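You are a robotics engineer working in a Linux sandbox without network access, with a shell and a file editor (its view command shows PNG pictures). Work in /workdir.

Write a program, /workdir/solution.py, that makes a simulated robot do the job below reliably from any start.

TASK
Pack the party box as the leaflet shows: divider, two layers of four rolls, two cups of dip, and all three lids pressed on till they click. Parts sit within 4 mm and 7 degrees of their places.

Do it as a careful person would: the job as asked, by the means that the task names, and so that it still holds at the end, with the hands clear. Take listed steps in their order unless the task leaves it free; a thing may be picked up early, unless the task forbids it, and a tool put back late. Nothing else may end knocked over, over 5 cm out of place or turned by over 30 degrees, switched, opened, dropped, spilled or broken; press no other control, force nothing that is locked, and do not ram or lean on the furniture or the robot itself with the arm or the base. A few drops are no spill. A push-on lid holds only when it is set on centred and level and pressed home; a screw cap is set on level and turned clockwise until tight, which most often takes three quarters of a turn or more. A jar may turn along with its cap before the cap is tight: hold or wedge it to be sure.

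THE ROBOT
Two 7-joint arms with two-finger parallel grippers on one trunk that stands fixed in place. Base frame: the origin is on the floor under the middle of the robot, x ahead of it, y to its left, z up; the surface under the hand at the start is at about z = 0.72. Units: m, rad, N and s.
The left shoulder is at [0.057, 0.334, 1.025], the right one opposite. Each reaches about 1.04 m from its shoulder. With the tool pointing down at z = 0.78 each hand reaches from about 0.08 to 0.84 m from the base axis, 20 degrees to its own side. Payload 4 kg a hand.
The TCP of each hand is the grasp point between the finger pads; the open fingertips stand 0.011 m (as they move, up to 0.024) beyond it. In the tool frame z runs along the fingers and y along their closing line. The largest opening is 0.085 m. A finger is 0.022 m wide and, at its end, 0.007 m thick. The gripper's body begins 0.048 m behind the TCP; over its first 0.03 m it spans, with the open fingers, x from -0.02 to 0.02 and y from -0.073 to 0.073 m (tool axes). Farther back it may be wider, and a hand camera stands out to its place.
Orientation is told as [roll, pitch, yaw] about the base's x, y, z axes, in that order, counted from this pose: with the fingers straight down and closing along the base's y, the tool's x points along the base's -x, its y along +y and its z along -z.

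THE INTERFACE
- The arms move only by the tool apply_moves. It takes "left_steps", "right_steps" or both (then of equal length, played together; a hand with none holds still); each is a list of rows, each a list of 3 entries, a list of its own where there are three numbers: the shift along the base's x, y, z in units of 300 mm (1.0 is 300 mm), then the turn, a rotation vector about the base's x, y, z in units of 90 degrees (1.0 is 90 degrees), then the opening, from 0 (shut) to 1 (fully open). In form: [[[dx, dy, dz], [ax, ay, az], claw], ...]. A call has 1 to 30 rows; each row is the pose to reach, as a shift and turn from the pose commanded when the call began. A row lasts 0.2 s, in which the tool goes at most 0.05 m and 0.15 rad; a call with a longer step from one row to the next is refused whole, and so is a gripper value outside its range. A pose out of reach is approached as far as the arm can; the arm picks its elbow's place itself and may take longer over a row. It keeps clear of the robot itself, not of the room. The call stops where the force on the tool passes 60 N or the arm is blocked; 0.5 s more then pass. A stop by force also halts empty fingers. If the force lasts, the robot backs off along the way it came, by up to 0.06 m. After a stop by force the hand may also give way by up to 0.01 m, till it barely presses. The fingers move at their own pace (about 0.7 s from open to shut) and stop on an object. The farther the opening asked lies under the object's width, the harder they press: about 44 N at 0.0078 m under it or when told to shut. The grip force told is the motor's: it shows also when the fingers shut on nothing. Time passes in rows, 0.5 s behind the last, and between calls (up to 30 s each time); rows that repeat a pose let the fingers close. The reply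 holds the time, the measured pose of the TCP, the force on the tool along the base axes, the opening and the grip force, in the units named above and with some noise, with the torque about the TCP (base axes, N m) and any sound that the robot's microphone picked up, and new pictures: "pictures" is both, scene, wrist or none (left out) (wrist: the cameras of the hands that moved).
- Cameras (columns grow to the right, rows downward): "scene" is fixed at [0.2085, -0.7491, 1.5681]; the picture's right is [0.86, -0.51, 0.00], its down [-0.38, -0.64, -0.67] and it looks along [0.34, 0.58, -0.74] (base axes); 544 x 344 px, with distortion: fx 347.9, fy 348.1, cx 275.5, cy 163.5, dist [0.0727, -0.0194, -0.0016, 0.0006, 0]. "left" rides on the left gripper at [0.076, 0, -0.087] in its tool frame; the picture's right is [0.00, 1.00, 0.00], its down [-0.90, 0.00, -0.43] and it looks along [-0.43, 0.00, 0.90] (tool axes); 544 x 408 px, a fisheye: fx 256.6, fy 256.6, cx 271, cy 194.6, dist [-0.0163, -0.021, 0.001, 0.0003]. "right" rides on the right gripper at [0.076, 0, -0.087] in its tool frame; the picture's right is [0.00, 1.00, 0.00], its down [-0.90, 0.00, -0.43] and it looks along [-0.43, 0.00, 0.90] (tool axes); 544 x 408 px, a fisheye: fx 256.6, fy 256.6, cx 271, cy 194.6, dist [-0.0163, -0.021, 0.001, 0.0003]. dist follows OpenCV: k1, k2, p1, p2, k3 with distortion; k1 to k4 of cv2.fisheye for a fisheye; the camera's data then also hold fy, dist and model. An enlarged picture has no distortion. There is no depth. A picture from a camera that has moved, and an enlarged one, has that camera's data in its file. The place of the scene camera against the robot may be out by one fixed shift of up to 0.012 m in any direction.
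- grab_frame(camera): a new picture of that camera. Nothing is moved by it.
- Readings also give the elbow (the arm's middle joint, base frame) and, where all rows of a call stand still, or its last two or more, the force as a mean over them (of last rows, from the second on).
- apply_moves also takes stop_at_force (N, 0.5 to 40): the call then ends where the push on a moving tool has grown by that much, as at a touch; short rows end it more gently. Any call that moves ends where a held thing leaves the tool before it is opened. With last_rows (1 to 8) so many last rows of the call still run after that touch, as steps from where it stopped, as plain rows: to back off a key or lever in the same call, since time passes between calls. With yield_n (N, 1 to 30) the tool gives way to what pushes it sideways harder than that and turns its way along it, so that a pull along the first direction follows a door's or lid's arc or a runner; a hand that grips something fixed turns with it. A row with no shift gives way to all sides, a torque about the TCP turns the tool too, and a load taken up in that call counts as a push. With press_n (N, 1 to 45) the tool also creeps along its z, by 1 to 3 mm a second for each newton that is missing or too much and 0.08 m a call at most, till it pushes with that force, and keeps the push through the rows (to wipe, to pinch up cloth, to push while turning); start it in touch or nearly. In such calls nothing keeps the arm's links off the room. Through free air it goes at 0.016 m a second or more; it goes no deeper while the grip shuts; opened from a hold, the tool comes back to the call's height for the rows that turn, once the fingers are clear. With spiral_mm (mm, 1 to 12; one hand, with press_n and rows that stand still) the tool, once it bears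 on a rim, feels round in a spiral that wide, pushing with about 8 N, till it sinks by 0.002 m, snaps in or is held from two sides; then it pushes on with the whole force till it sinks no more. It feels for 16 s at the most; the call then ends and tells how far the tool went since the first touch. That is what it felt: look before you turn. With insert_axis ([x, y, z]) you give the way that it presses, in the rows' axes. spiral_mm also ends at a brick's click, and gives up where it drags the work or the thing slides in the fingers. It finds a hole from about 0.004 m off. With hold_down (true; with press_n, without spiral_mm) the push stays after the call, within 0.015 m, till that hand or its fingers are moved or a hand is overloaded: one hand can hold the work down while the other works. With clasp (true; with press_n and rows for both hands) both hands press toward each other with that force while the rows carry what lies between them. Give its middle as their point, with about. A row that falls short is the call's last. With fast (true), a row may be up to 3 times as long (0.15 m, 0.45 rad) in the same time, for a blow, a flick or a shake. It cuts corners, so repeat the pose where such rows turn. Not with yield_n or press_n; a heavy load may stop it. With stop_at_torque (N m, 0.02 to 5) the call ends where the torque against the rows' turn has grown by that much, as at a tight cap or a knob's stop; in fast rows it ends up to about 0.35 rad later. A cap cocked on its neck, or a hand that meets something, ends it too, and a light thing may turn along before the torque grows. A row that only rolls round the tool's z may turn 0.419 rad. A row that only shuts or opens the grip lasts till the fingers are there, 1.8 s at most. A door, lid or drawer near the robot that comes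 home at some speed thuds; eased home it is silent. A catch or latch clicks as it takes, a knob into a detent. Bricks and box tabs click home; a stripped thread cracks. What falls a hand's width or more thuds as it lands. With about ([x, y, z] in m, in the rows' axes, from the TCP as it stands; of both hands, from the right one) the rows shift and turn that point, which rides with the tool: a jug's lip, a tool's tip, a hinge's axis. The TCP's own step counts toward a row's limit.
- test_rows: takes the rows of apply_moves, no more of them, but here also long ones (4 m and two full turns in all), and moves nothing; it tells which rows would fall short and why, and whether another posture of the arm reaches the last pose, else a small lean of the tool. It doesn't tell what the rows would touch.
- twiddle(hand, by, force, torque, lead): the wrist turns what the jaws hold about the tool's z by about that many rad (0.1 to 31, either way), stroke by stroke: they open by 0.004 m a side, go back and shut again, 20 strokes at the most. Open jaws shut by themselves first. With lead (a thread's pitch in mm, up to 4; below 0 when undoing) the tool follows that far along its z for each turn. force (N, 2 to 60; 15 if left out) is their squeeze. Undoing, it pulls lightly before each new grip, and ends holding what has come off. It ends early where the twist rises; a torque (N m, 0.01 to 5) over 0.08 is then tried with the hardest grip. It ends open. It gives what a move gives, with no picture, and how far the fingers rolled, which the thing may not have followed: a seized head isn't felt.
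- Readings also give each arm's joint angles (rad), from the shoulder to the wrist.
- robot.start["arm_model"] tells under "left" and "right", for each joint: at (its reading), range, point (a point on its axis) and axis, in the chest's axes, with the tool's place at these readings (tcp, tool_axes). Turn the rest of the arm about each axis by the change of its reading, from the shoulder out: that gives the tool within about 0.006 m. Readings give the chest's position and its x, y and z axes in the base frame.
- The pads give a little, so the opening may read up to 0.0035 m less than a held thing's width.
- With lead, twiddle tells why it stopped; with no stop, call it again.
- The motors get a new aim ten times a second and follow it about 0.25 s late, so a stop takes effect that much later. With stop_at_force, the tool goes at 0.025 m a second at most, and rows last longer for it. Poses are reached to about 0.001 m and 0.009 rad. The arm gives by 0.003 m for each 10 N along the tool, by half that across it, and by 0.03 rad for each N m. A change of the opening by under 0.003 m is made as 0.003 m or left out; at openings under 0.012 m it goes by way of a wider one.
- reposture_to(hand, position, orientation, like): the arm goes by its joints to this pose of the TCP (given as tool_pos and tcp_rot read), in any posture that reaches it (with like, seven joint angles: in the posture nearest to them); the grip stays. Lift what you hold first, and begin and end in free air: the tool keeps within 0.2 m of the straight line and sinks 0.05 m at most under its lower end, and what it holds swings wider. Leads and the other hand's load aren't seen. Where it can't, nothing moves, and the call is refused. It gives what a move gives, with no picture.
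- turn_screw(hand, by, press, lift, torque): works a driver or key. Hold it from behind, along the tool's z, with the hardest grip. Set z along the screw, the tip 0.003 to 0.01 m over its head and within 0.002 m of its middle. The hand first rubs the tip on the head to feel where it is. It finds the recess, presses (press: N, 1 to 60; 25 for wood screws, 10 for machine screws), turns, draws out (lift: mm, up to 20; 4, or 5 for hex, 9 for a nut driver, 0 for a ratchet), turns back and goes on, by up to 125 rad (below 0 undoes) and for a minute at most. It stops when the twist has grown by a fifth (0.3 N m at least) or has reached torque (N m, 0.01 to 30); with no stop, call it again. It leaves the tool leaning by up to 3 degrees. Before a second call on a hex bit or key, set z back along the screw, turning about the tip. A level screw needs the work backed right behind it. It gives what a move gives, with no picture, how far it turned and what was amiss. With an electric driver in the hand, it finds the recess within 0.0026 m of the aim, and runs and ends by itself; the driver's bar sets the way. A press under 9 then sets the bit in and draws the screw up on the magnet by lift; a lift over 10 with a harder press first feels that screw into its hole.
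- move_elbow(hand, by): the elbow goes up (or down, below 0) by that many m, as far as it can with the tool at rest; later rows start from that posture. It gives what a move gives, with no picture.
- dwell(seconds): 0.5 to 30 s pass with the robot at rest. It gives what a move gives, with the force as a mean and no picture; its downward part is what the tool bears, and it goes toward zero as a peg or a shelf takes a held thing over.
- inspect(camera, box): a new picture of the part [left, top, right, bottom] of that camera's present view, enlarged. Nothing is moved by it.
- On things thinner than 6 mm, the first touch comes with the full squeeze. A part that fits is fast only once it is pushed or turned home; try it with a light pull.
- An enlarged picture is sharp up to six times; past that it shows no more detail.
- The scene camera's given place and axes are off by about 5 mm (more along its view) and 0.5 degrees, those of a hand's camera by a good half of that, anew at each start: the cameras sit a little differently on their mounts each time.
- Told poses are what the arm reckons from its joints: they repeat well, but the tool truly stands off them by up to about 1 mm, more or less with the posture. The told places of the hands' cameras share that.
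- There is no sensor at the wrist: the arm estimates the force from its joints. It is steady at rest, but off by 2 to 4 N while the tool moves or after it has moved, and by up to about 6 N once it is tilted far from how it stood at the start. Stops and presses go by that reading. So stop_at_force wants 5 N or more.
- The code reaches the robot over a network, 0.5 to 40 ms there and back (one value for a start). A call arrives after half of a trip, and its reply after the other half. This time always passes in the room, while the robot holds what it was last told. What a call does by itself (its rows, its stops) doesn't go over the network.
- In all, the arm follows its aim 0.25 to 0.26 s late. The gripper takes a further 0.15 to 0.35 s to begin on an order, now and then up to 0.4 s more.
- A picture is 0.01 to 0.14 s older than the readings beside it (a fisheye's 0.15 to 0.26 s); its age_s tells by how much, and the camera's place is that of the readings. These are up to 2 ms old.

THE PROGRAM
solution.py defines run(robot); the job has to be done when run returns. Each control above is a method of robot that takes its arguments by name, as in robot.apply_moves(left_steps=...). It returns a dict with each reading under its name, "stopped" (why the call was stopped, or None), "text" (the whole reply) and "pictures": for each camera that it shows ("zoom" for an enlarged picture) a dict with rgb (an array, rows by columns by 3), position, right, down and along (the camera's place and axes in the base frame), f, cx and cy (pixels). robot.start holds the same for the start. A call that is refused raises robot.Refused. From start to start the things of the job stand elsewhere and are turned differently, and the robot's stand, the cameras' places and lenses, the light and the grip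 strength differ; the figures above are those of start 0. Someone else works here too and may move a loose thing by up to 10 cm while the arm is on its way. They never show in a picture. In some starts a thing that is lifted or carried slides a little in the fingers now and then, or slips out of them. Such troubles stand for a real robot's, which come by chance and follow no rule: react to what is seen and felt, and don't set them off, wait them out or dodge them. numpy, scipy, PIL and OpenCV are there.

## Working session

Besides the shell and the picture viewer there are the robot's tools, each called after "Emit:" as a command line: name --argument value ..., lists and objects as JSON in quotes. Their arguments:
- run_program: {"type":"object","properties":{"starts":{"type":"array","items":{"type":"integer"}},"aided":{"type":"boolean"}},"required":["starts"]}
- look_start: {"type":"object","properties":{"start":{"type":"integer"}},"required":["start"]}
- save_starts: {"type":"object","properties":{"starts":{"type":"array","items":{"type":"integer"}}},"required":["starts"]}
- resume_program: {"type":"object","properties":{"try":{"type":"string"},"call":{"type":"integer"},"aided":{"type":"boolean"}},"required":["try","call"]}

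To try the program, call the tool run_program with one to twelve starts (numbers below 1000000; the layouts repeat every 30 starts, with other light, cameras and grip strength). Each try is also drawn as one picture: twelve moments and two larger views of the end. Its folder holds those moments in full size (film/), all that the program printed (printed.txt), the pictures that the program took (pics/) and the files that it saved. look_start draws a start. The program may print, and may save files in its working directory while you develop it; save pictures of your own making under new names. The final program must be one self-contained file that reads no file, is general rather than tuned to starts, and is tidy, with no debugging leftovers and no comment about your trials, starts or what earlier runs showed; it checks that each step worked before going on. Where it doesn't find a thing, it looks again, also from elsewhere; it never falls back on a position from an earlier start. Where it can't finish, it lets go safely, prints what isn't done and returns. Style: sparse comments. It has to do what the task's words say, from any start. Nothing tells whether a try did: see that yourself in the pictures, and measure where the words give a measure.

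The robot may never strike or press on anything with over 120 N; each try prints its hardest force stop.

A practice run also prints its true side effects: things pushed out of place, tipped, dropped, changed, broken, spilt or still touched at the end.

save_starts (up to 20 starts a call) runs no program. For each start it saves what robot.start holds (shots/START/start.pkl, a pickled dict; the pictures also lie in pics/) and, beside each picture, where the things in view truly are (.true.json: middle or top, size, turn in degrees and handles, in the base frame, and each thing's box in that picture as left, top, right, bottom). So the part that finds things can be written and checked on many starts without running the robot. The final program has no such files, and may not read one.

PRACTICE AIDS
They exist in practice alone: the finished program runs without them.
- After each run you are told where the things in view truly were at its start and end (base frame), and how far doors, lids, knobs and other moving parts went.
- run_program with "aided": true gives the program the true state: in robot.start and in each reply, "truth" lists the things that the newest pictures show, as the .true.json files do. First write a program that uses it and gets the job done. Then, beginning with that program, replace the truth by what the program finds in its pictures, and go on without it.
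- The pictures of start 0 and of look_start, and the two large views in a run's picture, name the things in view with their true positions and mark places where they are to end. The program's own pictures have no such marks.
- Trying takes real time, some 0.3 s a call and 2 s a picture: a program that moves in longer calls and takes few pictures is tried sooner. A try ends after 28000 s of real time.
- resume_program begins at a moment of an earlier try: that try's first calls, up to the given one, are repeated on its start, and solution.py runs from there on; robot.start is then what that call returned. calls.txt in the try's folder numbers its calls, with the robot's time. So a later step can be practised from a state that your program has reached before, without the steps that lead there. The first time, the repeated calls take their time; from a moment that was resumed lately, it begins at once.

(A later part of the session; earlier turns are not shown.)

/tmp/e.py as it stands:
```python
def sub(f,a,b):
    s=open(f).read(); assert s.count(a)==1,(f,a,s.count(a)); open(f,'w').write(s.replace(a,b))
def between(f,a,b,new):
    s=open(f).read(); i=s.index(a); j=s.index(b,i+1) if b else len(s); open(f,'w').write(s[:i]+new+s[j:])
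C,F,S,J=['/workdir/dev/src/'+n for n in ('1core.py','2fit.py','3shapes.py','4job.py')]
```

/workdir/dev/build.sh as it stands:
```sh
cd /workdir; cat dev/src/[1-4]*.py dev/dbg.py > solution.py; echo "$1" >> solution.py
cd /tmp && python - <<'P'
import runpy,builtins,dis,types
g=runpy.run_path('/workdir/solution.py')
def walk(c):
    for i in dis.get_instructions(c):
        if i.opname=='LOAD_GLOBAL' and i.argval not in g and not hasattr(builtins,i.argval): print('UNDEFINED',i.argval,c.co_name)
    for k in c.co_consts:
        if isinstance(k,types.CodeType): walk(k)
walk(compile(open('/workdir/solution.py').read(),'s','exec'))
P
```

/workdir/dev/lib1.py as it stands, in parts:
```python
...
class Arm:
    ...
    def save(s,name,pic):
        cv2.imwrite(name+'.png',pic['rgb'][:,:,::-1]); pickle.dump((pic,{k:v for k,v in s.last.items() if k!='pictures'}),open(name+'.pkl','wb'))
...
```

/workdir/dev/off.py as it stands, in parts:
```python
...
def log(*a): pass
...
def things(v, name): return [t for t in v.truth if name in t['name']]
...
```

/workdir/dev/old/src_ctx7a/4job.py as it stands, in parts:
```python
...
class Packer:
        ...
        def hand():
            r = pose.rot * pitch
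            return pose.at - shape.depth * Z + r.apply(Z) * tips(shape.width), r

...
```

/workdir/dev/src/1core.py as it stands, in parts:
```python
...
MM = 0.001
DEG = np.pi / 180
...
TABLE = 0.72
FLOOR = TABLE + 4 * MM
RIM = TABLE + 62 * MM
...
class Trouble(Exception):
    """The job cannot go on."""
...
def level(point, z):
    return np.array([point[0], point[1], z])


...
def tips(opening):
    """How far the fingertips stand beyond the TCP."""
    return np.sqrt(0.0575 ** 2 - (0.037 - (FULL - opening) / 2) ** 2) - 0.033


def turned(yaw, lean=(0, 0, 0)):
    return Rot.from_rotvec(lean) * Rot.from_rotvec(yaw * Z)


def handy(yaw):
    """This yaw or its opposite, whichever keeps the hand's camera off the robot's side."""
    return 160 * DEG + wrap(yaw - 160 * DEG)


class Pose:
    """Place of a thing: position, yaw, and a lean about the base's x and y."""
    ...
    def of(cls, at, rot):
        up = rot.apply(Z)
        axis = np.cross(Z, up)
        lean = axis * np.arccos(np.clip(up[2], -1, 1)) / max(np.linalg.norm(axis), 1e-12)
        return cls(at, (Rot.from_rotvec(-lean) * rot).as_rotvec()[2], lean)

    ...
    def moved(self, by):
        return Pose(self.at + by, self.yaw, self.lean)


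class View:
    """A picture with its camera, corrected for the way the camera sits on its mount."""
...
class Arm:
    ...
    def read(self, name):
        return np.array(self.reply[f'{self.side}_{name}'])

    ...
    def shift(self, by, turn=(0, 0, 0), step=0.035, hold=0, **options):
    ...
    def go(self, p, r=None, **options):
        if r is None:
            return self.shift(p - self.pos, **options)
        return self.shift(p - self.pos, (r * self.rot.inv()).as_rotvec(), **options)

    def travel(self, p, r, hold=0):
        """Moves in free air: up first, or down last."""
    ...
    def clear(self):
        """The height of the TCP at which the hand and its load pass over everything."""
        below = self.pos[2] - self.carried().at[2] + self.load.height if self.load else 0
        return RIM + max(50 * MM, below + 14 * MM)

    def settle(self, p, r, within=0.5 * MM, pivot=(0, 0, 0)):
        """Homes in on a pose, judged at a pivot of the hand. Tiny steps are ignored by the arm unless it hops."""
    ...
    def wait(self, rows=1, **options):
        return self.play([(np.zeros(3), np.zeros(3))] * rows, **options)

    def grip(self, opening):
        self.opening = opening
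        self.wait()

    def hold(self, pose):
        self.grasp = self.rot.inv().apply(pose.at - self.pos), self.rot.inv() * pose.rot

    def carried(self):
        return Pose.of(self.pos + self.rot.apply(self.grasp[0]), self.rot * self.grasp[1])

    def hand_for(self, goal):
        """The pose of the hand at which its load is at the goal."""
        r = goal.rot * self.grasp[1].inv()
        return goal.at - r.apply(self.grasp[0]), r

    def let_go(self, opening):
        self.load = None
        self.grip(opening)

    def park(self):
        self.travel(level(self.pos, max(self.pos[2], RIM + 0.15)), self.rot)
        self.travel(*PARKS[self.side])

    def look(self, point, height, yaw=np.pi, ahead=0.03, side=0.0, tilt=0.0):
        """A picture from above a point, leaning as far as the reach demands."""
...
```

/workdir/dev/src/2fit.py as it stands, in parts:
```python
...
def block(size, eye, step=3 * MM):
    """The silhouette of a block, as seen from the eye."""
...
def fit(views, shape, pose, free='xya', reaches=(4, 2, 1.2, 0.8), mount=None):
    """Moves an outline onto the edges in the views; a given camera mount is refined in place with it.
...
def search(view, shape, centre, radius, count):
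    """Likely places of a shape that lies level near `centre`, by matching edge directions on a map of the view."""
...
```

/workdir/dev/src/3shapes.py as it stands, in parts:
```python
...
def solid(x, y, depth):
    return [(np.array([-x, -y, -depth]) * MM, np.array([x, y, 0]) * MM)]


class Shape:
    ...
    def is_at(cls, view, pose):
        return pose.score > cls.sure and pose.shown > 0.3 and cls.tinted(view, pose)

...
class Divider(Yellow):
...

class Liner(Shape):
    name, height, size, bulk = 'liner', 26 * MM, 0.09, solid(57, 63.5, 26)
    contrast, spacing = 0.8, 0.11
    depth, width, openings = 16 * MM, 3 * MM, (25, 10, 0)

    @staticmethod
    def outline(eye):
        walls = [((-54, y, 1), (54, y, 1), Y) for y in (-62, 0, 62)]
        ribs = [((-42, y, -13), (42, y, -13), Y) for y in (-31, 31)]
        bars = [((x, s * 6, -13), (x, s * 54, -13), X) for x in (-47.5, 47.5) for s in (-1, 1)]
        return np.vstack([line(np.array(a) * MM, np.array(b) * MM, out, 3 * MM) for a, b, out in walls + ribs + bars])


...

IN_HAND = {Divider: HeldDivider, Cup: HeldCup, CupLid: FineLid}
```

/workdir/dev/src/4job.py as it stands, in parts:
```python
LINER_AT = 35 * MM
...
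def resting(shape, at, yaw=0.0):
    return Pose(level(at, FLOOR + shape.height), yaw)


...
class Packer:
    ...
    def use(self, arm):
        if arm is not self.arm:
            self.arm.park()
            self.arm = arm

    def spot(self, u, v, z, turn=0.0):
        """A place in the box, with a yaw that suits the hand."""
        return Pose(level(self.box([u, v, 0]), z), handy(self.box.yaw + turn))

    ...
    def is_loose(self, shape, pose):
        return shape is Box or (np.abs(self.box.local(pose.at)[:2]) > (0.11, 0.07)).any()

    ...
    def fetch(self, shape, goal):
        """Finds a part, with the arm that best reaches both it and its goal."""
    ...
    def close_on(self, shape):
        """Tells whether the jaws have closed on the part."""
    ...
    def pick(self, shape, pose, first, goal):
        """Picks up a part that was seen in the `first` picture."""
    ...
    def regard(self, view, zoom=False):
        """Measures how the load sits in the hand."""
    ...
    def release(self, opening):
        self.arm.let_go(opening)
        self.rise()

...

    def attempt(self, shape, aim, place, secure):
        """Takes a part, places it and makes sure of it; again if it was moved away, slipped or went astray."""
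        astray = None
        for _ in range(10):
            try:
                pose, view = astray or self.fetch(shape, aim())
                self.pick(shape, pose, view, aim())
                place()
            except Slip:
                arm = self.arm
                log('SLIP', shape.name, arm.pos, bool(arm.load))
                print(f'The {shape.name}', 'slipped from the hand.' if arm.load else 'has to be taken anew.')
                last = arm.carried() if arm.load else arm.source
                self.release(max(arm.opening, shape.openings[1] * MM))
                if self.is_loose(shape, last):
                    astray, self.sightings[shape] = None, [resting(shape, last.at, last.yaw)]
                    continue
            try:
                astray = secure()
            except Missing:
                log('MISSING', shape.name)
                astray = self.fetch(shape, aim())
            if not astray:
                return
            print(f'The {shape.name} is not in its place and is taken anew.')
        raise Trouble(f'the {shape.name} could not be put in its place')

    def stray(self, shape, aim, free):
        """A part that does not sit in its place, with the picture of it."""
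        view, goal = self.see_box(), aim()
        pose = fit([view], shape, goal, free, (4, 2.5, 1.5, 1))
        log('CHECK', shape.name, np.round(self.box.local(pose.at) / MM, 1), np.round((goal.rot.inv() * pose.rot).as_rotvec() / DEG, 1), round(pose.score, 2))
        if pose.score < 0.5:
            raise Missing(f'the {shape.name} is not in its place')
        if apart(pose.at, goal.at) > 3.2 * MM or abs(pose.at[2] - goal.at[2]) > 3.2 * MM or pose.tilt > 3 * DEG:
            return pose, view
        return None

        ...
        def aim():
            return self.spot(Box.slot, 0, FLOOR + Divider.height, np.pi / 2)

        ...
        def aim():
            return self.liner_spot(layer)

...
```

```bash
cd /workdir; cat > /tmp/ed1.py <<'E'
exec(open('/tmp/e.py').read())
sub(S,'''class Liner(Shape):''','''class LyingDivider(Divider):
    height, bulk, loose = 3 * MM, solid(59, 27, 3), 'xyzarp'
    depth, width, openings = 5 * MM, 52 * MM, (63, 57, 49)

    @staticmethod
    def outline(eye):
        return block((118 * MM, 54 * MM, 3 * MM), eye)


class Liner(Shape):''')
sub(S,'''IN_HAND = {Divider: HeldDivider, Cup: HeldCup, CupLid: FineLid}''','''IN_HAND = {Divider: HeldDivider, Cup: HeldCup, CupLid: FineLid}
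FALLEN = {Divider: LyingDivider, Liner: Liner}''')
sub(J,'''    def attempt(self, shape, aim, place, secure):''','''    # Parts that fell

    def find_fallen(self, shape, lost, goal):
        """The topmost such part near where one was lost, however it leans, measured from two sides."""
        view = self.arm.look(level(lost.at, TABLE), 0.36)
        planes = [level(lost.at, FLOOR + shape.height + z * MM) for z in (0, 20, 45)]
        guesses = [guess for plane in planes for guess in search(view, shape, plane, 0.17, 5)]
        poses = [fit([view], shape, guess, 'xyzarp', (8, 5, 3, 1.5)) for guess in guesses]
        log('fallen?', poses)
        below = goal.at - shape.height * Z
        poses = [pose for pose in poses if shape.is_at(view, pose) and pose.tilt < 40 * DEG
                 and np.linalg.norm(pose.at - below) > 10 * MM]
        if not poses:
            return None
        pose = max(poses, key=lambda pose: pose.score + 10 * pose.at[2])
        views = [self.arm.look(pose.at, 0.2, handy(pose.yaw), side=side) for side in (-0.05, 0.05)]
        pose = fit(views, shape, pose, 'xyzarp', (5, 3, 1.5, 1))
        log('fallen', pose)
        return Pose(pose.at, handy(pose.yaw), pose.lean) if shape.is_at(views[0], pose) else None

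    def lift_fallen(self, shape, pose, point, r):
        """Takes a part with the fingertips at this point, or as near to it as the ground lets them."""
        arm, up = self.arm, r.apply(Z)
        arm.source, arm.opening = pose, shape.openings[0] * MM
        p = point + tips(arm.opening) * up
        arm.travel(p + max(40 * MM, (arm.clear() - p[2]) / up[2]) * up, r)
        if arm.go(p, r, step=0.004, stop_at_force=7):
            log('  touched', np.round((arm.pos - p) / MM, 1), arm.read('wrist_force'))
            arm.shift((tips(shape.width) - tips(arm.opening)) * up)
        if not self.close_on(shape):
            raise Slip
        arm.load = shape
        arm.hold(pose)
        arm.go(level(arm.pos, arm.clear() + 40 * MM), step=0.02)
        arm.wait(2)
        self.regard(arm.view())

    def hand_over(self, end, goal):
        """The other hand takes by its faces the divider that this one holds by the edges of one end."""
        giver, taker = self.arm, self.arms[self.arm is self.arms[0]]
        lean = 45 * DEG * X * np.sign(taker.shoulder[1])
        flat = Pose((0.45, self.box.at[1], RIM + 0.11), np.pi, lean)
        giver.travel(*giver.hand_for(flat))
        flat = giver.carried()
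        rot = Rot.from_rotvec(-2 * lean) * flat.rot
        upright = Pose.of(flat(-1.5 * MM * Z) + rot.apply(Z) * Divider.height / 2, rot)
        pitch = Rot.from_rotvec(taker.pitch([goal.moved(0.04 * Z)]) * Y)
        p, r = upright([-end * 16 * MM, 0, tips(Divider.width) - Divider.depth]), rot * pitch
        taker.opening = Divider.openings[0] * MM
        taker.travel(p + 70 * MM * rot.apply(Z), r)
        taker.wait(2); taker.view(); giver.view()  #dev
        stopped = taker.go(p, r, step=0.005, stop_at_force=10)
        log('taker', stopped, np.round((taker.pos - p) / MM, 1), pitch.as_rotvec()[1] / DEG, taker.reply['text'][-300:])
        if not stopped:
            taker.settle(p, r, MM)
        self.arm = taker
        if stopped or not self.close_on(Divider):
            taker.grip(Divider.openings[0] * MM)
            taker.shift(70 * MM * rot.apply(Z))
            self.use(giver)
            raise Trouble('the divider cannot be passed from hand to hand')
        taker.load, taker.source = Divider, self.spot(LINER_AT, 0, FLOOR + Divider.height)
        taker.hold(Pose.of(upright.at, taker.rot * pitch.inv()))
        giver.let_go(66 * MM)
        giver.shift(70 * MM * giver.rot.apply(Z))
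        giver.park()

    def retrieve(self, shape, lost, goal):
        """Takes up a part that fell and does not stand as it did. Tells whether there was one."""
        pose = self.find_fallen(FALLEN[shape], lost, goal)
        if pose is None:
            return False
        if shape is Divider:
            end = -1 if pose.rot.apply(X)[2] < -3 * DEG else 1
            low = min(pose([end * 36 * MM, y, 0])[2] for y in (-27 * MM, 27 * MM)) - LyingDivider.depth
            self.lift_fallen(LyingDivider, pose, level(pose([end * 36 * MM, 0, -1.5 * MM]), low), turned(pose.yaw))
            self.hand_over(end, goal)
        elif pose.tilt > 3 * DEG or pose.at[2] > FLOOR + shape.height + 4 * MM:
            self.lift_fallen(shape, pose, pose((tips(shape.width) - tips(shape.openings[0] * MM) - shape.depth) * Z), pose.rot)
            self.arm.go(self.arm.pos, turned(pose.yaw))
        return bool(self.arm.load)

    def attempt(self, shape, aim, place, secure):''')
between(J,'''        astray = None
        for _ in range(10):''','''    def stray(''','''        astray = lost = None
        for _ in range(10):
            try:
                if not (lost and shape in FALLEN and self.retrieve(shape, lost, aim())):
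                    self.pick(shape, *(astray or self.fetch(shape, aim())), aim())
                place()
            except Slip:
                arm = self.arm
                log('SLIP', shape.name, arm.pos, bool(arm.load))
                print(f'The {shape.name}', 'slipped from the hand.' if arm.load else 'has to be taken anew.')
                last = arm.carried() if arm.load else arm.source
                lost = last if arm.load or lost else None
                self.release(max(arm.opening, shape.openings[1] * MM))
                if self.is_loose(shape, last):
                    astray, self.sightings[shape] = None, [resting(shape, last.at, last.yaw)]
                    continue
            try:
                astray = secure()
                if not astray:
                    return
            except Missing:
                log('MISSING', shape.name)
                astray, lost = None, lost or aim()
            print(f'The {shape.name} is not in its place and is taken anew.')
        raise Trouble(f'the {shape.name} could not be put in its place')

''')
E
python /tmp/ed1.py
cat > dev/drop.py <<'E'

# practice only: lets a part fall on its way, to rehearse the recovery
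_bring = Packer.bring
def _dropping(self, aim, gap=5 * MM):
    arm = self.arm
    if arm.load and arm.load.name in DROP:
        DROP.remove(arm.load.name)
        rng = np.random.default_rng(int(abs(arm.robot.start['left_tool_pos'][0]) * 1e5) + SEED + len(DROP))
        share = rng.uniform(*SHARE)
        to = arm.pos + share * (level(self.box.at, arm.pos[2]) - arm.pos) + rng.uniform(0, 0.02) * Z
        arm.go(to, Rot.from_rotvec(rng.uniform(-0.4, 0.4) * share * Z) * arm.rot)
        log('DROP', arm.load.name, round(share, 2), arm.carried())
        load = arm.load
        arm.let_go(20 * MM); arm.load = load
        raise Slip
    return _bring(self, aim, gap)
Packer.bring = _dropping
DROP, SEED, SHARE = [], 0, (0.15, 1.0)
E
cat > /tmp/t.py <<'E'
exec(open('/workdir/dev/off.py').read())
import json
def ld(n):
    d=json.load(open(f'/workdir/runs/077_start257/pics/{n}_right.json')); d={k:np.array(v) if isinstance(v,list) else v for k,v in d.items()}
    d['rgb']=cv2.imread(f'/workdir/runs/077_start257/pics/{n}_right.png')[:,:,::-1]
    a=types.SimpleNamespace(pos=np.array([0,0,5.]),rot=Rot.identity(),width=0.01,mount=np.zeros(6),load=None)
    return View(d,a)
for n in ('084','082','067'):
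    view=ld(n); shape=LyingDivider; lost=Pose((0.41,-0.47,0.8)); t=time.time()
    planes = [level(lost.at, FLOOR + shape.height + z * MM) for z in (0, 20, 45)]
    guesses = [guess for plane in planes for guess in search(view, shape, plane, 0.17, 5)]
    poses = [fit([view], shape, guess, 'xyzarp', (8, 5, 3, 1.5)) for guess in guesses]
    print(n,time.time()-t,[p for p in poses if p.score>0.5])
E
python /tmp/t.py
```

```text
084 1.2276113033294678 [[400.97 -432.20 738.67 a3.01 l23.1,1.8 s1.00], [400.98 -432.20 738.73 a3.02 l23.1,1.8 s1.00], [394.55 -433.39 708.00 a3.32 l2.0,1.8 s0.82]]
082 1.1337549686431885 [[401.66 -431.90 743.62 a3.33 l23.6,1.3 s1.00], [331.46 -436.38 721.48 a2.81 l-0.2,6.9 s0.52], [401.66 -431.90 743.67 a3.35 l23.6,1.2 s1.00], [404.12 -432.65 717.93 a3.08 l1.0,0.8 s0.88], [404.16 -432.65 717.95 a3.06 l1.1,1.2 s0.88], [401.63 -431.87 744.07 a3.50 l23.9,0.8 s1.00], [401.64 -431.88 744.01 a3.48 l23.8,0.8 s1.00]]
067 1.2533230781555176 [[399.96 -563.38 774.24 a180.39 l0.2,0.0 s0.51]]
```

```bash
cd /workdir; bash dev/build.sh "$(cat dev/drop.py)
DROP=['divider']; SKIP=('cup','box lid','liner','roll','even')"; tail -3 solution.py
```

```text
Packer.bring = _dropping
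DROP, SEED, SHARE = [], 0, (0.15, 1.0)
DROP=['divider']; SKIP=('cup','box lid','liner','roll','even')
```

Emit:
run_program --starts '[1,2,3,4]' --aided true

```text
start 1: the program ran to its end; ended at 157 s after 78 calls; force stops 0; side effects: none; picture: runs/078_start1/film.png
truly, at the start (base frame, m): party box middle [0.435, -0.28, 0.751], turned -90.0 degrees; divider middle [0.357, -0.677, 0.751], turned -90.0 degrees; fluted liner middle [0.521, -0.486, 0.737], turned -90.0 degrees; fried party roll middle [0.518, 0.125, 0.734], turned -2.0 degrees; fried party roll middle [0.516, 0.07, 0.734], turned -2.0 degrees; fried party roll middle [0.515, 0.015, 0.734], turned -2.0 degrees; fried party roll middle [0.513, -0.04, 0.734], turned -2.0 degrees; fluted liner middle [0.52, -0.636, 0.737], turned -90.0 degrees; fried party roll middle [0.411, 0.128, 0.734], turned -2.0 degrees; fried party roll middle [0.409, 0.073, 0.734], turned -2.0 degrees; fried party roll middle [0.408, 0.018, 0.734], turned -2.0 degrees; fried party roll middle [0.406, -0.037, 0.734], turned -2.0 degrees; dip cup middle [0.319, 0.125, 0.742], turned -92.0 degrees; dip cup middle [0.317, 0.052, 0.742], turned -92.0 degrees; cup lid middle [0.314, -0.021, 0.728], turned -92.0 degrees; cup lid middle [0.312, -0.094, 0.728], turned -92.0 degrees
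truly, at the end (base frame, m): party box middle [0.435, -0.28, 0.751], turned -90.0 degrees; divider middle [0.463, -0.367, 0.783], turned -101.0 degrees; fluted liner middle [0.521, -0.486, 0.737], turned -90.0 degrees; fried party roll middle [0.518, 0.125, 0.734], turned -2.0 degrees; fried party roll middle [0.516, 0.07, 0.734], turned -2.0 degrees; fried party roll middle [0.515, 0.015, 0.734], turned -2.0 degrees; fried party roll middle [0.513, -0.04, 0.734], turned -2.0 degrees; fluted liner middle [0.52, -0.636, 0.737], turned -90.0 degrees; fried party roll middle [0.411, 0.128, 0.734], turned -2.0 degrees; fried party roll middle [0.409, 0.073, 0.734], turned -2.0 degrees; fried party roll middle [0.408, 0.018, 0.734], turned -2.0 degrees; fried party roll middle [0.406, -0.037, 0.734], turned -2.0 degrees; dip cup middle [0.319, 0.125, 0.742], turned -92.0 degrees; dip cup middle [0.317, 0.052, 0.742], turned -92.0 degrees; cup lid middle [0.314, -0.021, 0.728], turned -92.0 degrees; cup lid middle [0.312, -0.094, 0.728], turned -92.0 degrees
The divider slipped from the hand.
The divider is not in its place and is taken anew.
Stopped: no divider to be found. Not done: divider, liner 1, roll 1 of layer 1, roll 2 of layer 1, roll 3 of layer 1, roll 4 of layer 1, evening out layer 1, liner 2, roll 1 of layer 2, roll 2 of layer 2, roll 3 of layer 2, roll 4 of layer 2, evening out layer 2, cup 1, cup 2, cup lid 1, cup lid 2, box lid

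start 2: the program ran to its end; ended at 167 s after 89 calls; force stops 0; side effects: none; picture: runs/078_start2/film.png
truly, at the start (base frame, m): party box middle [0.435, -0.13, 0.751], turned -90.0 degrees; divider middle [0.355, -0.537, 0.751], turned -90.0 degrees; fluted liner middle [0.518, -0.345, 0.737], turned -90.0 degrees; fried party roll middle [0.519, 0.276, 0.734], turned -1.0 degrees; fried party roll middle [0.518, 0.221, 0.734], turned -1.0 degrees; fried party roll middle [0.517, 0.166, 0.734], turned -1.0 degrees; fried party roll middle [0.515, 0.111, 0.734], turned -1.0 degrees; fluted liner middle [0.518, -0.495, 0.737], turned -90.0 degrees; fried party roll middle [0.412, 0.279, 0.734], turned -1.0 degrees; fried party roll middle [0.411, 0.224, 0.734], turned -1.0 degrees; fried party roll middle [0.41, 0.169, 0.734], turned -1.0 degrees; fried party roll middle [0.408, 0.114, 0.734], turned -1.0 degrees; dip cup middle [0.32, 0.275, 0.742], turned -91.0 degrees; dip cup middle [0.318, 0.202, 0.742], turned -91.0 degrees; cup lid middle [0.317, 0.129, 0.728], turned -91.0 degrees; cup lid middle [0.315, 0.056, 0.728], turned -91.0 degrees
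truly, at the end (base frame, m): party box middle [0.435, -0.128, 0.751], turned -90.0 degrees; divider middle [0.423, -0.25, 0.74], turned -90.0 degrees; fluted liner middle [0.518, -0.345, 0.737], turned -90.0 degrees; fried party roll middle [0.519, 0.276, 0.734], turned -1.0 degrees; fried party roll middle [0.518, 0.221, 0.734], turned -1.0 degrees; fried party roll middle [0.517, 0.166, 0.734], turned -1.0 degrees; fried party roll middle [0.515, 0.111, 0.734], turned -1.0 degrees; fluted liner middle [0.518, -0.495, 0.737], turned -90.0 degrees; fried party roll middle [0.412, 0.279, 0.734], turned -1.0 degrees; fried party roll middle [0.411, 0.224, 0.734], turned -1.0 degrees; fried party roll middle [0.41, 0.169, 0.734], turned -1.0 degrees; fried party roll middle [0.408, 0.114, 0.734], turned -1.0 degrees; dip cup middle [0.32, 0.275, 0.742], turned -91.0 degrees; dip cup middle [0.318, 0.202, 0.742], turned -91.0 degrees; cup lid middle [0.317, 0.129, 0.728], turned -91.0 degrees; cup lid middle [0.315, 0.056, 0.728], turned -91.0 degrees
The divider slipped from the hand.
Stopped: no divider to be found. Not done: divider, liner 1, roll 1 of layer 1, roll 2 of layer 1, roll 3 of layer 1, roll 4 of layer 1, evening out layer 1, liner 2, roll 1 of layer 2, roll 2 of layer 2, roll 3 of layer 2, roll 4 of layer 2, evening out layer 2, cup 1, cup 2, cup lid 1, cup lid 2, box lid

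start 3: the program ran to its end; ended at 493 s after 385 calls; force stops 0; side effects: none; picture: runs/078_start3/film.png
truly, at the start (base frame, m): party box middle [0.385, -0.13, 0.751], turned -90.0 degrees; divider middle [0.307, -0.529, 0.751], turned -88.0 degrees; fluted liner middle [0.464, -0.332, 0.737], turned -88.0 degrees; fried party roll middle [0.458, 0.274, 0.734], turned 1.0 degrees; fried party roll middle [0.459, 0.219, 0.734], turned 1.0 degrees; fried party roll middle [0.46, 0.164, 0.734], turned 1.0 degrees; fried party roll middle [0.461, 0.109, 0.734], turned 1.0 degrees; fluted liner middle [0.469, -0.482, 0.737], turned -88.0 degrees; fried party roll middle [0.351, 0.273, 0.734], turned 1.0 degrees; fried party roll middle [0.352, 0.218, 0.734], turned 1.0 degrees; fried party roll middle [0.353, 0.163, 0.734], turned 1.0 degrees; fried party roll middle [0.354, 0.108, 0.734], turned 1.0 degrees; dip cup middle [0.259, 0.266, 0.742], turned -89.0 degrees; dip cup middle [0.26, 0.193, 0.742], turned -89.0 degrees; cup lid middle [0.261, 0.12, 0.728], turned -89.0 degrees; cup lid middle [0.262, 0.047, 0.728], turned -89.0 degrees
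truly, at the end (base frame, m): party box middle [0.383, -0.134, 0.751], turned -93.0 degrees; divider middle [0.384, -0.169, 0.786], turned -93.0 degrees; fluted liner middle [0.464, -0.332, 0.737], turned -88.0 degrees; fried party roll middle [0.458, 0.274, 0.734], turned 1.0 degrees; fried party roll middle [0.459, 0.219, 0.734], turned 1.0 degrees; fried party roll middle [0.46, 0.164, 0.734], turned 1.0 degrees; fried party roll middle [0.461, 0.109, 0.734], turned 1.0 degrees; fluted liner middle [0.469, -0.482, 0.737], turned -88.0 degrees; fried party roll middle [0.351, 0.273, 0.734], turned 1.0 degrees; fried party roll middle [0.352, 0.218, 0.734], turned 1.0 degrees; fried party roll middle [0.353, 0.163, 0.734], turned 1.0 degrees; fried party roll middle [0.354, 0.108, 0.734], turned 1.0 degrees; dip cup middle [0.259, 0.266, 0.742], turned -89.0 degrees; dip cup middle [0.26, 0.193, 0.742], turned -89.0 degrees; cup lid middle [0.261, 0.12, 0.728], turned -89.0 degrees; cup lid middle [0.262, 0.047, 0.728], turned -89.0 degrees
The divider slipped from the hand.
The divider is not in its place and is taken anew.
Stopped: no divider to be found. Not done: divider, liner 1, roll 1 of layer 1, roll 2 of layer 1, roll 3 of layer 1, roll 4 of layer 1, evening out layer 1, liner 2, roll 1 of layer 2, roll 2 of layer 2, roll 3 of layer 2, roll 4 of layer 2, evening out layer 2, cup 1, cup 2, cup lid 1, cup lid 2, box lid

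start 4: the program ran to its end; ended at 182 s after 104 calls; force stops 0; side effects: none; picture: runs/078_start4/film.png
truly, at the start (base frame, m): party box middle [0.522, -0.181, 0.751], turned -94.0 degrees; divider middle [0.455, -0.587, 0.751], turned -90.0 degrees; fluted liner middle [0.618, -0.395, 0.737], turned -90.0 degrees; fried party roll middle [0.601, 0.216, 0.734], turned 2.0 degrees; fried party roll middle [0.603, 0.161, 0.734], turned 2.0 degrees; fried party roll middle [0.605, 0.106, 0.734], turned 2.0 degrees; fried party roll middle [0.607, 0.051, 0.734], turned 2.0 degrees; fluted liner middle [0.618, -0.545, 0.737], turned -90.0 degrees; fried party roll middle [0.494, 0.212, 0.734], turned 2.0 degrees; fried party roll middle [0.496, 0.157, 0.734], turned 2.0 degrees; fried party roll middle [0.498, 0.102, 0.734], turned 2.0 degrees; fried party roll middle [0.5, 0.047, 0.734], turned 2.0 degrees; dip cup middle [0.402, 0.203, 0.742], turned -88.0 degrees; dip cup middle [0.405, 0.13, 0.742], turned -88.0 degrees; cup lid middle [0.408, 0.057, 0.728], turned -88.0 degrees; cup lid middle [0.41, -0.016, 0.728], turned -88.0 degrees
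truly, at the end (base frame, m): party box middle [0.523, -0.181, 0.751], turned -94.0 degrees; divider middle [0.521, -0.217, 0.751], turned -94.0 degrees; fluted liner middle [0.618, -0.393, 0.737], turned -92.0 degrees; fried party roll middle [0.601, 0.216, 0.734], turned 2.0 degrees; fried party roll middle [0.603, 0.161, 0.734], turned 2.0 degrees; fried party roll middle [0.605, 0.106, 0.734], turned 2.0 degrees; fried party roll middle [0.607, 0.051, 0.734], turned 2.0 degrees; fluted liner middle [0.618, -0.545, 0.737], turned -90.0 degrees; fried party roll middle [0.494, 0.212, 0.734], turned 2.0 degrees; fried party roll middle [0.496, 0.157, 0.734], turned 2.0 degrees; fried party roll middle [0.498, 0.102, 0.734], turned 2.0 degrees; fried party roll middle [0.5, 0.047, 0.734], turned 2.0 degrees; dip cup middle [0.402, 0.203, 0.742], turned -88.0 degrees; dip cup middle [0.405, 0.13, 0.742], turned -88.0 degrees; cup lid middle [0.408, 0.057, 0.728], turned -88.0 degrees; cup lid middle [0.41, -0.016, 0.728], turned -88.0 degrees
The divider slipped from the hand.
The box is packed and all three lids clicked.
```

```bash
cd /workdir; for s in 1 2 3 4; do echo "## $s"; sed -n '/== divider/,$p' runs/078_start$s/log.txt | grep -v elbow | cut -c1-420 | head -40; done; python -c "
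from PIL import Image
import glob
fs=[sorted(glob.glob(f'/workdir/runs/078_start{s}/*find_fallen.png'))[0] for s in (1,2,3,4)]
fs+=sorted(glob.glob('/workdir/runs/078_start[34]/*hand_over.png'))[:2]
print(fs)
W=Image.new('RGB',(544*3,408*2))
for i,f in enumerate(fs): W.paste(Image.open(f),((i%3)*544,(i//3)*408))
W.save('/tmp/m.png')
"
```

```text
## 1
013 == divider 44.9
013 sighted divider 0 []
015 sighted divider 1 [[356.7 -677.4 778.0 a0.1 s0.99]]
017   top -0.6
017 near divider [356.8 -677.0 778.0 a179.6 s1.00] [-0.4  0.2  0. ] pitch 0
017 grip 0.0029 26.4 0.7821 [-1.1 -1.5  0.5]
017 DROP divider 0.79 [418.8 -362.7 865.0 a170.6 l0.2,-0.2 s0.00]
017 SLIP divider [ 0.4191 -0.3624  0.8691] True
018 CHECK divider [-35.  -0.  -4.] [0. 0. 0.] 0.0 true (-87 -28 1 a-11 t90)
018 MISSING divider
019 fallen? [[487.0 -395.4 764.6 a168.8 l-0.0,0.0 s0.24], [477.6 -393.2 741.2 a168.9 l0.0,0.0 s0.28], [445.9 -386.9 736.8 a168.9 l-0.0,0.0 s0.25], [456.9 -339.2 726.9 a169.0 l-0.0,0.0 s0.32], [494.9 -346.7 727.4 a168.5 l-0.0,0.0 s0.31], [441.6 -386.4 761.0 a168.9 l-0.0,-0.1 s0.23], [478.4 -393.6 753.4 a168.6 l-0.1,-0.1 s0.26], [453.5 -338.6 747.1 a168.9 l-0.0,-0.0 s0.24], [495.8 -346.9 747.3 a168.5 l-0.0,0.0 s0.32], 
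021 sighted divider 0 []
024 sighted divider 0 []
027 sighted divider 0 []
## 2
013 == divider 47.4
013 sighted divider 0 []
015 sighted divider 1 [[354.8 -537.4 778.0 a0.0 s0.89]]
017   top -0.0
017 near divider [353.9 -537.1 778.0 a180.0 s1.00] [-1.  -0.2  0. ] pitch 0
017 grip 0.0028 38.6 0.783 [ 0.5  0.9 -0.3]
017 DROP divider 0.66 [407.3 -266.8 857.0 a-168.3 l0.2,-0.1 s0.00]
017 SLIP divider [ 0.4075 -0.2673  0.862 ] True
018 fallen? [[423.9 -255.4 742.0 a-0.2 l0.3,1.2 s0.46], [425.5 -210.9 737.3 a1.0 l-0.0,-0.0 s0.16], [423.8 -295.4 727.0 a0.0 s0.00], [402.8 -295.4 727.0 a0.0 s0.00], [458.2 -210.0 732.2 a88.4 l0.3,0.0 s0.27], [423.7 -255.4 742.0 a-0.4 l0.7,0.1 s0.47], [424.0 -244.8 706.1 a-0.7 l-34.4,-0.7 s0.78], [422.4 -213.3 755.4 a2.6 l-0.0,-0.1 s0.29], [423.8 -295.4 747.0 a0.0 s0.00], [401.3 -295.4 747.0 a0.0 s0.00], [423.7 -255.
020 fallen [423.2 -244.6 711.8 a-1.0 l-34.4,-1.5 s0.46]
021 search divider 0.19 [360.9 -267.7 778.0 a-179.8 s0.13] []
022 search divider 0.34 [348.8 -279.0 778.0 a-178.5 s0.00] []
024 sighted divider 0 []
027 sighted divider 0 []
030 sighted divider 0 []
## 3
013 == divider 45.9
013 sighted divider 0 []
015 sighted divider 1 [[304.9 -529.8 778.0 a1.6 s1.00]]
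017   top -0.4
017 near divider [304.8 -529.1 778.0 a181.7 s1.00] [-0.5 -0.1  0. ] pitch 0
017 grip 0.0027 25.0 0.7825 [ 0.6 -1.6  1.8]
017 DROP divider 0.35 [332.4 -388.2 862.7 a-176.0 l0.2,-0.2 s0.00]
017 SLIP divider [ 0.3329 -0.3879  0.8672] True
018 fallen? [[463.2 -361.2 749.7 a1.2 l0.0,-0.2 s0.61], [425.8 -361.9 750.6 a0.9 l0.0,-0.1 s0.32], [446.8 -361.5 750.7 a0.9 l0.0,-0.1 s0.36], [431.2 -329.9 743.4 a90.8 l0.3,-0.2 s0.56], [443.3 -329.7 744.1 a91.4 l0.0,0.1 s0.36], [461.4 -361.7 755.6 a2.6 l0.4,0.4 s0.45], [426.0 -362.0 750.8 a1.4 l-0.0,0.2 s0.32], [443.1 -329.7 743.9 a91.6 l0.4,0.5 s0.37], [429.1 -336.2 761.6 a90.9 l0.7,-0.2 s0.64], [459.2 -411.1 790.8
019 search divider 0.19 [333.0 -388.3 778.0 a-176.0 s0.00] []
020 search divider 0.34 [333.0 -388.3 778.0 a-176.0 s0.00] []
022 sighted divider 2 [[484.8 -383.7 778.0 a1.7 s0.89], [540.2 -381.5 778.0 a1.9 s0.82]]
023 search divider 0.19 [480.5 -385.1 778.0 a1.7 s0.86] [[480.5 -385.1 778.0 a1.7 s0.86]]
024   top 2.1
024 near divider [478.4 -385.0 778.0 a181.6 s1.00] [-2.1  0.1  0. ] pitch 0
024 grip 0.0027 25.0 0.7824 [ 0.7 -1.6  0.8]
025 held divider [-4.2  0.9 -0. ] [0.2 0.  0. ] 1.0
026 lowered -0.8 [ 1.  -0.6  3.6] False
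028 STOP stopped in row 7 (right hand): the force on the tool changed by as much as was asked; the commanded pose now l
028   try 0.0 0.0 770.9 STOP
030 STOP stopped in row 9 (right hand): the force on the tool changed by as much as was asked; the commanded pose now l
030   try 0.0 0.0 770.5 STOP
032 STOP stopped in row 9 (right hand): the force on the tool changed by as much as was asked; the commanded pose now l
032   try 0.0 0.5 770.3 STOP
034 STOP stopped in row 9 (right hand): the force on the tool changed by as much as was asked; the commanded pose now l
034   try 0.0 -0.5 770.1 STOP
036   try 0.4 0.4 762.4 in
036 STOP stopped in row 3 (right hand): the force on the tool changed by as much as was asked; the commanded pose now l
036 lowered 38.2 [ 0.4 -0.8  1.8] True
038 STOP stopped in row 10 (right hand): the force on the tool changed by as much as was asked; the commanded pose now 
038   try -0.4 -0.4 768.7 STOP
040 lowered 0.1 [ 0.3 -0.1  6.9] False
042 STOP stopped in row 8 (right hand): the force on the tool changed by as much as was asked; the commanded pose now l
042   try 0.0 0.0 770.7 STOP
044 STOP stopped in row 7 (right hand): the force on the tool changed by as much as was asked; the commanded pose now l
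044   try 0.4 0.9 770.3 STOP
046 STOP stopped in row 9 (right hand): the force on the tool changed by as much as was asked; the commanded pose now l
046   try 0.4 -0.09999999999999998 769.8 STOP
048 STOP stopped in row 11 (right hand): the force on the tool changed by as much as was asked; the commanded pose now 
048   try -0.4 0.09999999999999998 769.0 STOP
## 4
013 == divider 47.1
013 sighted divider 0 []
015 sighted divider 1 [[454.5 -588.0 778.0 a0.1 s1.00]]
017   top -0.3
017 near divider [454.3 -587.1 778.0 a180.1 s1.00] [-0.4 -0.2  0. ] pitch 0
017 grip 0.0029 23.1 0.7827 [-0.5 -0.7 -1.9]
017 DROP divider 0.4 [480.6 -424.9 855.5 a172.8 l-0.1,-0.3 s0.00]
017 SLIP divider [ 0.4811 -0.4243  0.8602] True
018 fallen? [[512.3 -359.1 735.5 a0.3 l0.4,-0.2 s1.00], [501.6 -414.2 727.0 a0.0 s0.00], [516.2 -412.6 715.7 a0.7 l0.1,0.0 s0.12], [512.7 -316.0 734.6 a-1.1 l0.0,0.2 s0.28], [481.0 -392.7 740.8 a89.8 l0.2,-0.3 s0.36], [512.3 -359.1 735.5 a0.3 l0.4,-0.1 s1.00], [520.8 -415.4 747.2 a0.6 l0.1,0.0 s0.10], [506.1 -415.7 747.0 a0.0 s0.00], [512.7 -314.5 734.0 a-1.3 l0.1,0.1 s0.26], [481.0 -392.7 740.8 a89.8 l0.2,-0.3 s0.36
020 fallen [512.3 -360.4 738.7 a0.1 l0.6,-1.5 s0.89]
020 STOP stopped in row 1 (right hand): the held thing left the tool; the commanded pose is now the measured one
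020 grip 0.054 18.6 0.7548 [-1.4  1.7  5.8]
023 taker None [-0.2 -0.4 -0.2] 2.0 ight_gripper_force: 15.8
right_joint angles: [-0.52, 0.546, -0.405, 2.075, -0.763, 0.871, 0.742]
left joints allow a turn about the tool's z of: [4.712, -3.491]
chest position: [-0.0001, 0.0, 1.0248]
chest axes: [[1.0, 0.0, 0.0], [0.0, 1.0, 0.0], [0.0, 0.0, 1.0]]
023 grip 0.0032 22.3 0.9135 [ 1.9 -1.1 -0.5]
025 lowered 0.4 [0.  1.5 3.8] False
027   try 0.0 0.0 762.0 in
027 lowered -0.0 [ 0.5 -0.9  4.7] False
028 CHECK divider [-35.8   0.5  -4. ] [0.  0.  0.1] 0.91 true (-36 -1 -31 a0 t0)
['/workdir/runs/078_start1/019r_find_fallen.png', '/workdir/runs/078_start2/018r_find_fallen.png', '/workdir/runs/078_start3/018r_find_fallen.png', '/workdir/runs/078_start4/018r_find_fallen.png', '/workdir/runs/078_start4/022l_hand_over.png', '/workdir/runs/078_start4/023r_hand_over.png']
```

View /tmp/m.png

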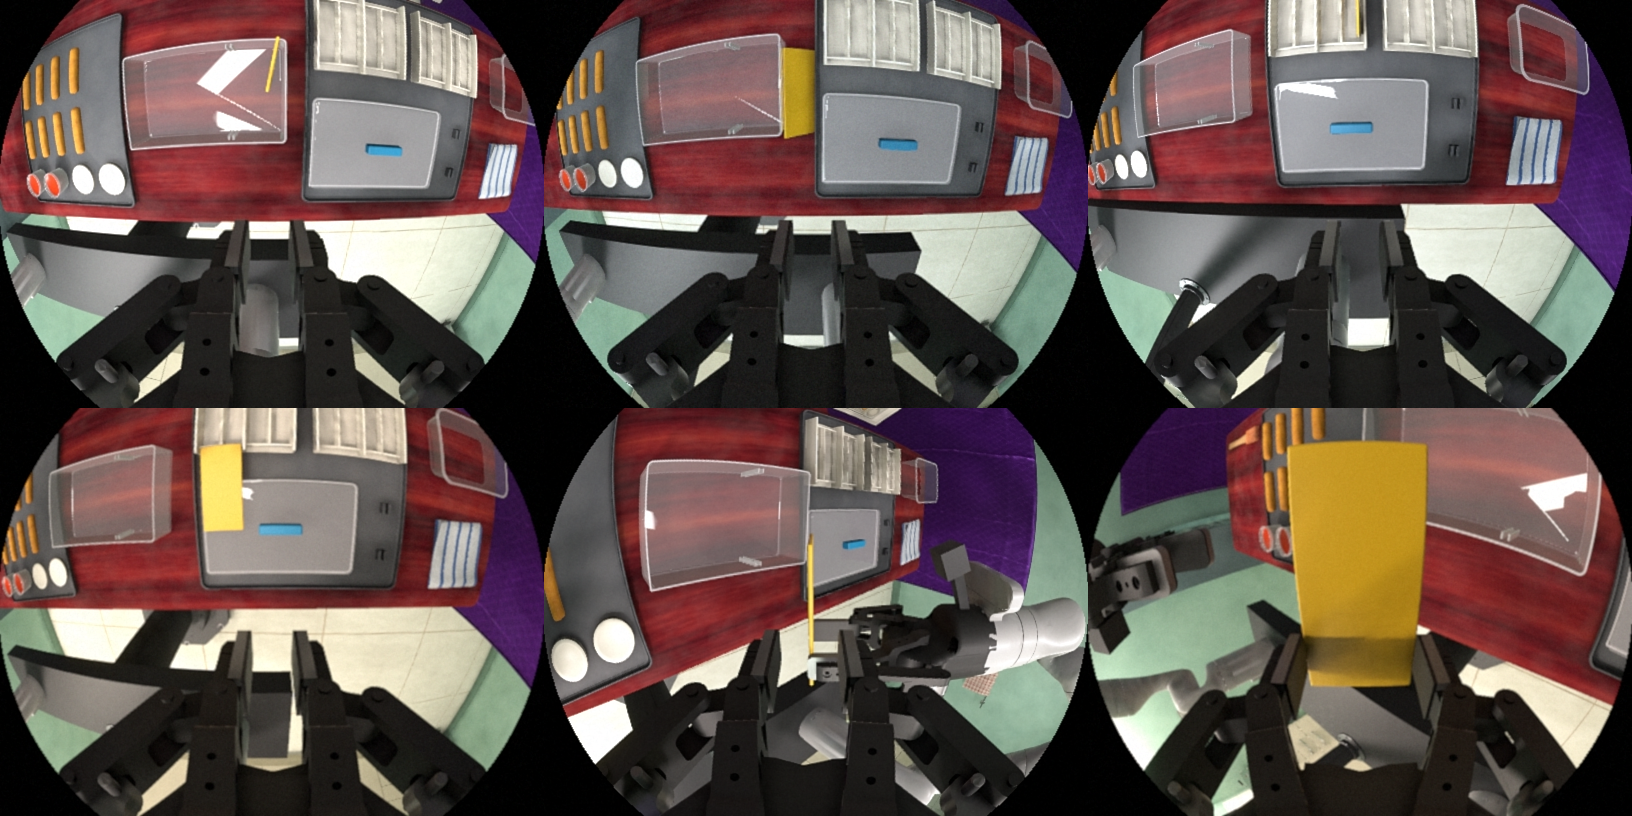

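```bash
cd /workdir; cat > /tmp/t.py <<'E'
exec(open('/workdir/dev/off.py').read())
for s,ns in ((1,(19,)),(2,(18,19,20)),(3,(18,22,23,24,25,27,37,39,41)),(4,(18,19,20,21))):
    for n in ns:
        f=glob.glob(f'/workdir/runs/078_start{s}/{n:03d}*.pkl')[0]; v=load(f)
        print(s,v.name,[{k:x for k,x in t.items() if k not in('box','name')} for t in things(v,'divider')])
E
python /tmp/t.py; sed -n '/== divider/,$p' runs/078_start3/log.txt | grep -v "elbow\|STOP st" | cut -c1-150 | tail -n +28 | grep -v " try" | head -30;  python -c "
from PIL import Image
import glob
fs=[glob.glob(f'/workdir/runs/078_start{s}/{n:03d}*.png')[0] for s,n in ((3,23),(3,24),(3,25),(3,27),(2,19),(2,20))]
W=Image.new('RGB',(544*3,408*2))
for i,f in enumerate(fs): W.paste(Image.open(f),((i%3)*544,(i//3)*408))
W.save('/tmp/m.png')
"
```

```text
1 019r_find_fallen [{'centre': [0.463, -0.367, 0.783], 'size': [0.003, 0.118, 0.054], 'yaw': -101.0, 'tilt': 90, 'foot_top_z': [0.724, 0.842]}]
2 018r_find_fallen [{'centre': [0.423, -0.25, 0.74], 'size': [0.003, 0.118, 0.054], 'yaw': -90.0, 'tilt': 44, 'foot_top_z': [0.72, 0.761]}]
2 019r_find_fallen [{'centre': [0.423, -0.25, 0.74], 'size': [0.003, 0.118, 0.054], 'yaw': -90.0, 'tilt': 44, 'foot_top_z': [0.72, 0.761]}]
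2 020r_find_fallen [{'centre': [0.423, -0.25, 0.74], 'size': [0.003, 0.118, 0.054], 'yaw': -90.0, 'tilt': 44, 'foot_top_z': [0.72, 0.761]}]
3 018r_find_fallen [{'centre': [0.484, -0.384, 0.76], 'size': [0.003, 0.118, 0.054], 'yaw': -88.0, 'tilt': 173, 'foot_top_z': [0.726, 0.794]}]
3 022r_survey [{'centre': [0.484, -0.384, 0.76], 'size': [0.003, 0.118, 0.054], 'yaw': -88.0, 'tilt': 173, 'foot_top_z': [0.726, 0.794]}]
3 023r_examine [{'centre': [0.484, -0.384, 0.76], 'size': [0.003, 0.118, 0.054], 'yaw': -88.0, 'tilt': 173, 'foot_top_z': [0.726, 0.794]}]
3 024r_pick [{'centre': [0.484, -0.384, 0.76], 'size': [0.003, 0.118, 0.054], 'yaw': -88.0, 'tilt': 173, 'foot_top_z': [0.726, 0.794]}]
3 025r_examine [{'centre': [0.343, -0.13, 0.86], 'size': [0.003, 0.118, 0.054], 'yaw': -90.0, 'tilt': 174, 'foot_top_z': [0.827, 0.892]}]
3 027r_enter [{'centre': [0.385, -0.164, 0.809], 'size': [0.003, 0.118, 0.054], 'yaw': -89.0, 'tilt': 174, 'foot_top_z': [0.776, 0.841]}]
3 037r_enter [{'centre': [0.383, -0.166, 0.809], 'size': [0.003, 0.118, 0.054], 'yaw': -90.0, 'tilt': 174, 'foot_top_z': [0.776, 0.842]}]
3 039r_examine [{'centre': [0.343, -0.132, 0.859], 'size': [0.003, 0.118, 0.054], 'yaw': -90.0, 'tilt': 174, 'foot_top_z': [0.826, 0.892]}]
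3 041r_enter [{'centre': [0.386, -0.166, 0.809], 'size': [0.003, 0.118, 0.054], 'yaw': -90.0, 'tilt': 174, 'foot_top_z': [0.776, 0.842]}]
4 018r_find_fallen [{'centre': [0.513, -0.36, 0.737], 'size': [0.003, 0.118, 0.054], 'yaw': 179.0, 'tilt': 90, 'foot_top_z': [0.735, 0.739]}]
4 019r_find_fallen [{'centre': [0.513, -0.36, 0.737], 'size': [0.003, 0.118, 0.054], 'yaw': 179.0, 'tilt': 90, 'foot_top_z': [0.735, 0.739]}]
4 020r_find_fallen [{'centre': [0.513, -0.36, 0.737], 'size': [0.003, 0.118, 0.054], 'yaw': 179.0, 'tilt': 90, 'foot_top_z': [0.735, 0.739]}]
4 021r_lift_fallen [{'centre': [0.513, -0.361, 0.854], 'size': [0.003, 0.118, 0.054], 'yaw': -179.0, 'tilt': 90, 'foot_top_z': [0.852, 0.856]}]
054 lowered 1.7 [ 0.8 -0.8  2.1] True
066 lowered 33.1 [ 0.2  0.9 -0.5] True
067 held divider [-2.2  0.  -0. ] [-0.1 -0.  -0. ] 0.95
068 lowered 11.4 [ 0.7 -0.1 -0.4] True
069   box [-1.72  0.94] -2.18 1.0
070 lowered 20.1 [ 0.7 -1.   0.1] True
072 lowered 18.1 [1.2 0.1 1.7] True
074 lowered 17.1 [ 1.3 -0.9  1.3] True
076 lowered 17.3 [ 0.4 -1.1  1.9] True
078 lowered 16.0 [ 0.7 -0.4  0.9] True
080 lowered 15.8 [ 0.5 -0.6  2.1] True
082 lowered 13.4 [ 1.  -1.2  3.5] True
084 lowered 2.4 [ 1.1 -0.2  1.5] True
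085 CHECK divider [-38.1   3.   -4. ] [0.  0.  0.2] 0.38 true (-35 -3 4 a0 t155)
085 MISSING divider
086 fallen? [[357.0 -374.8 772.0 a5.0 s0.00]]
087 search divider 0.19 [541.4 -382.2 778.0 a1.6 s0.21] []
088 search divider 0.34 [541.6 -385.3 778.0 a6.4 s0.30] []
090 sighted divider 0 []
093 sighted divider 0 []
096 sighted divider 0 []
```

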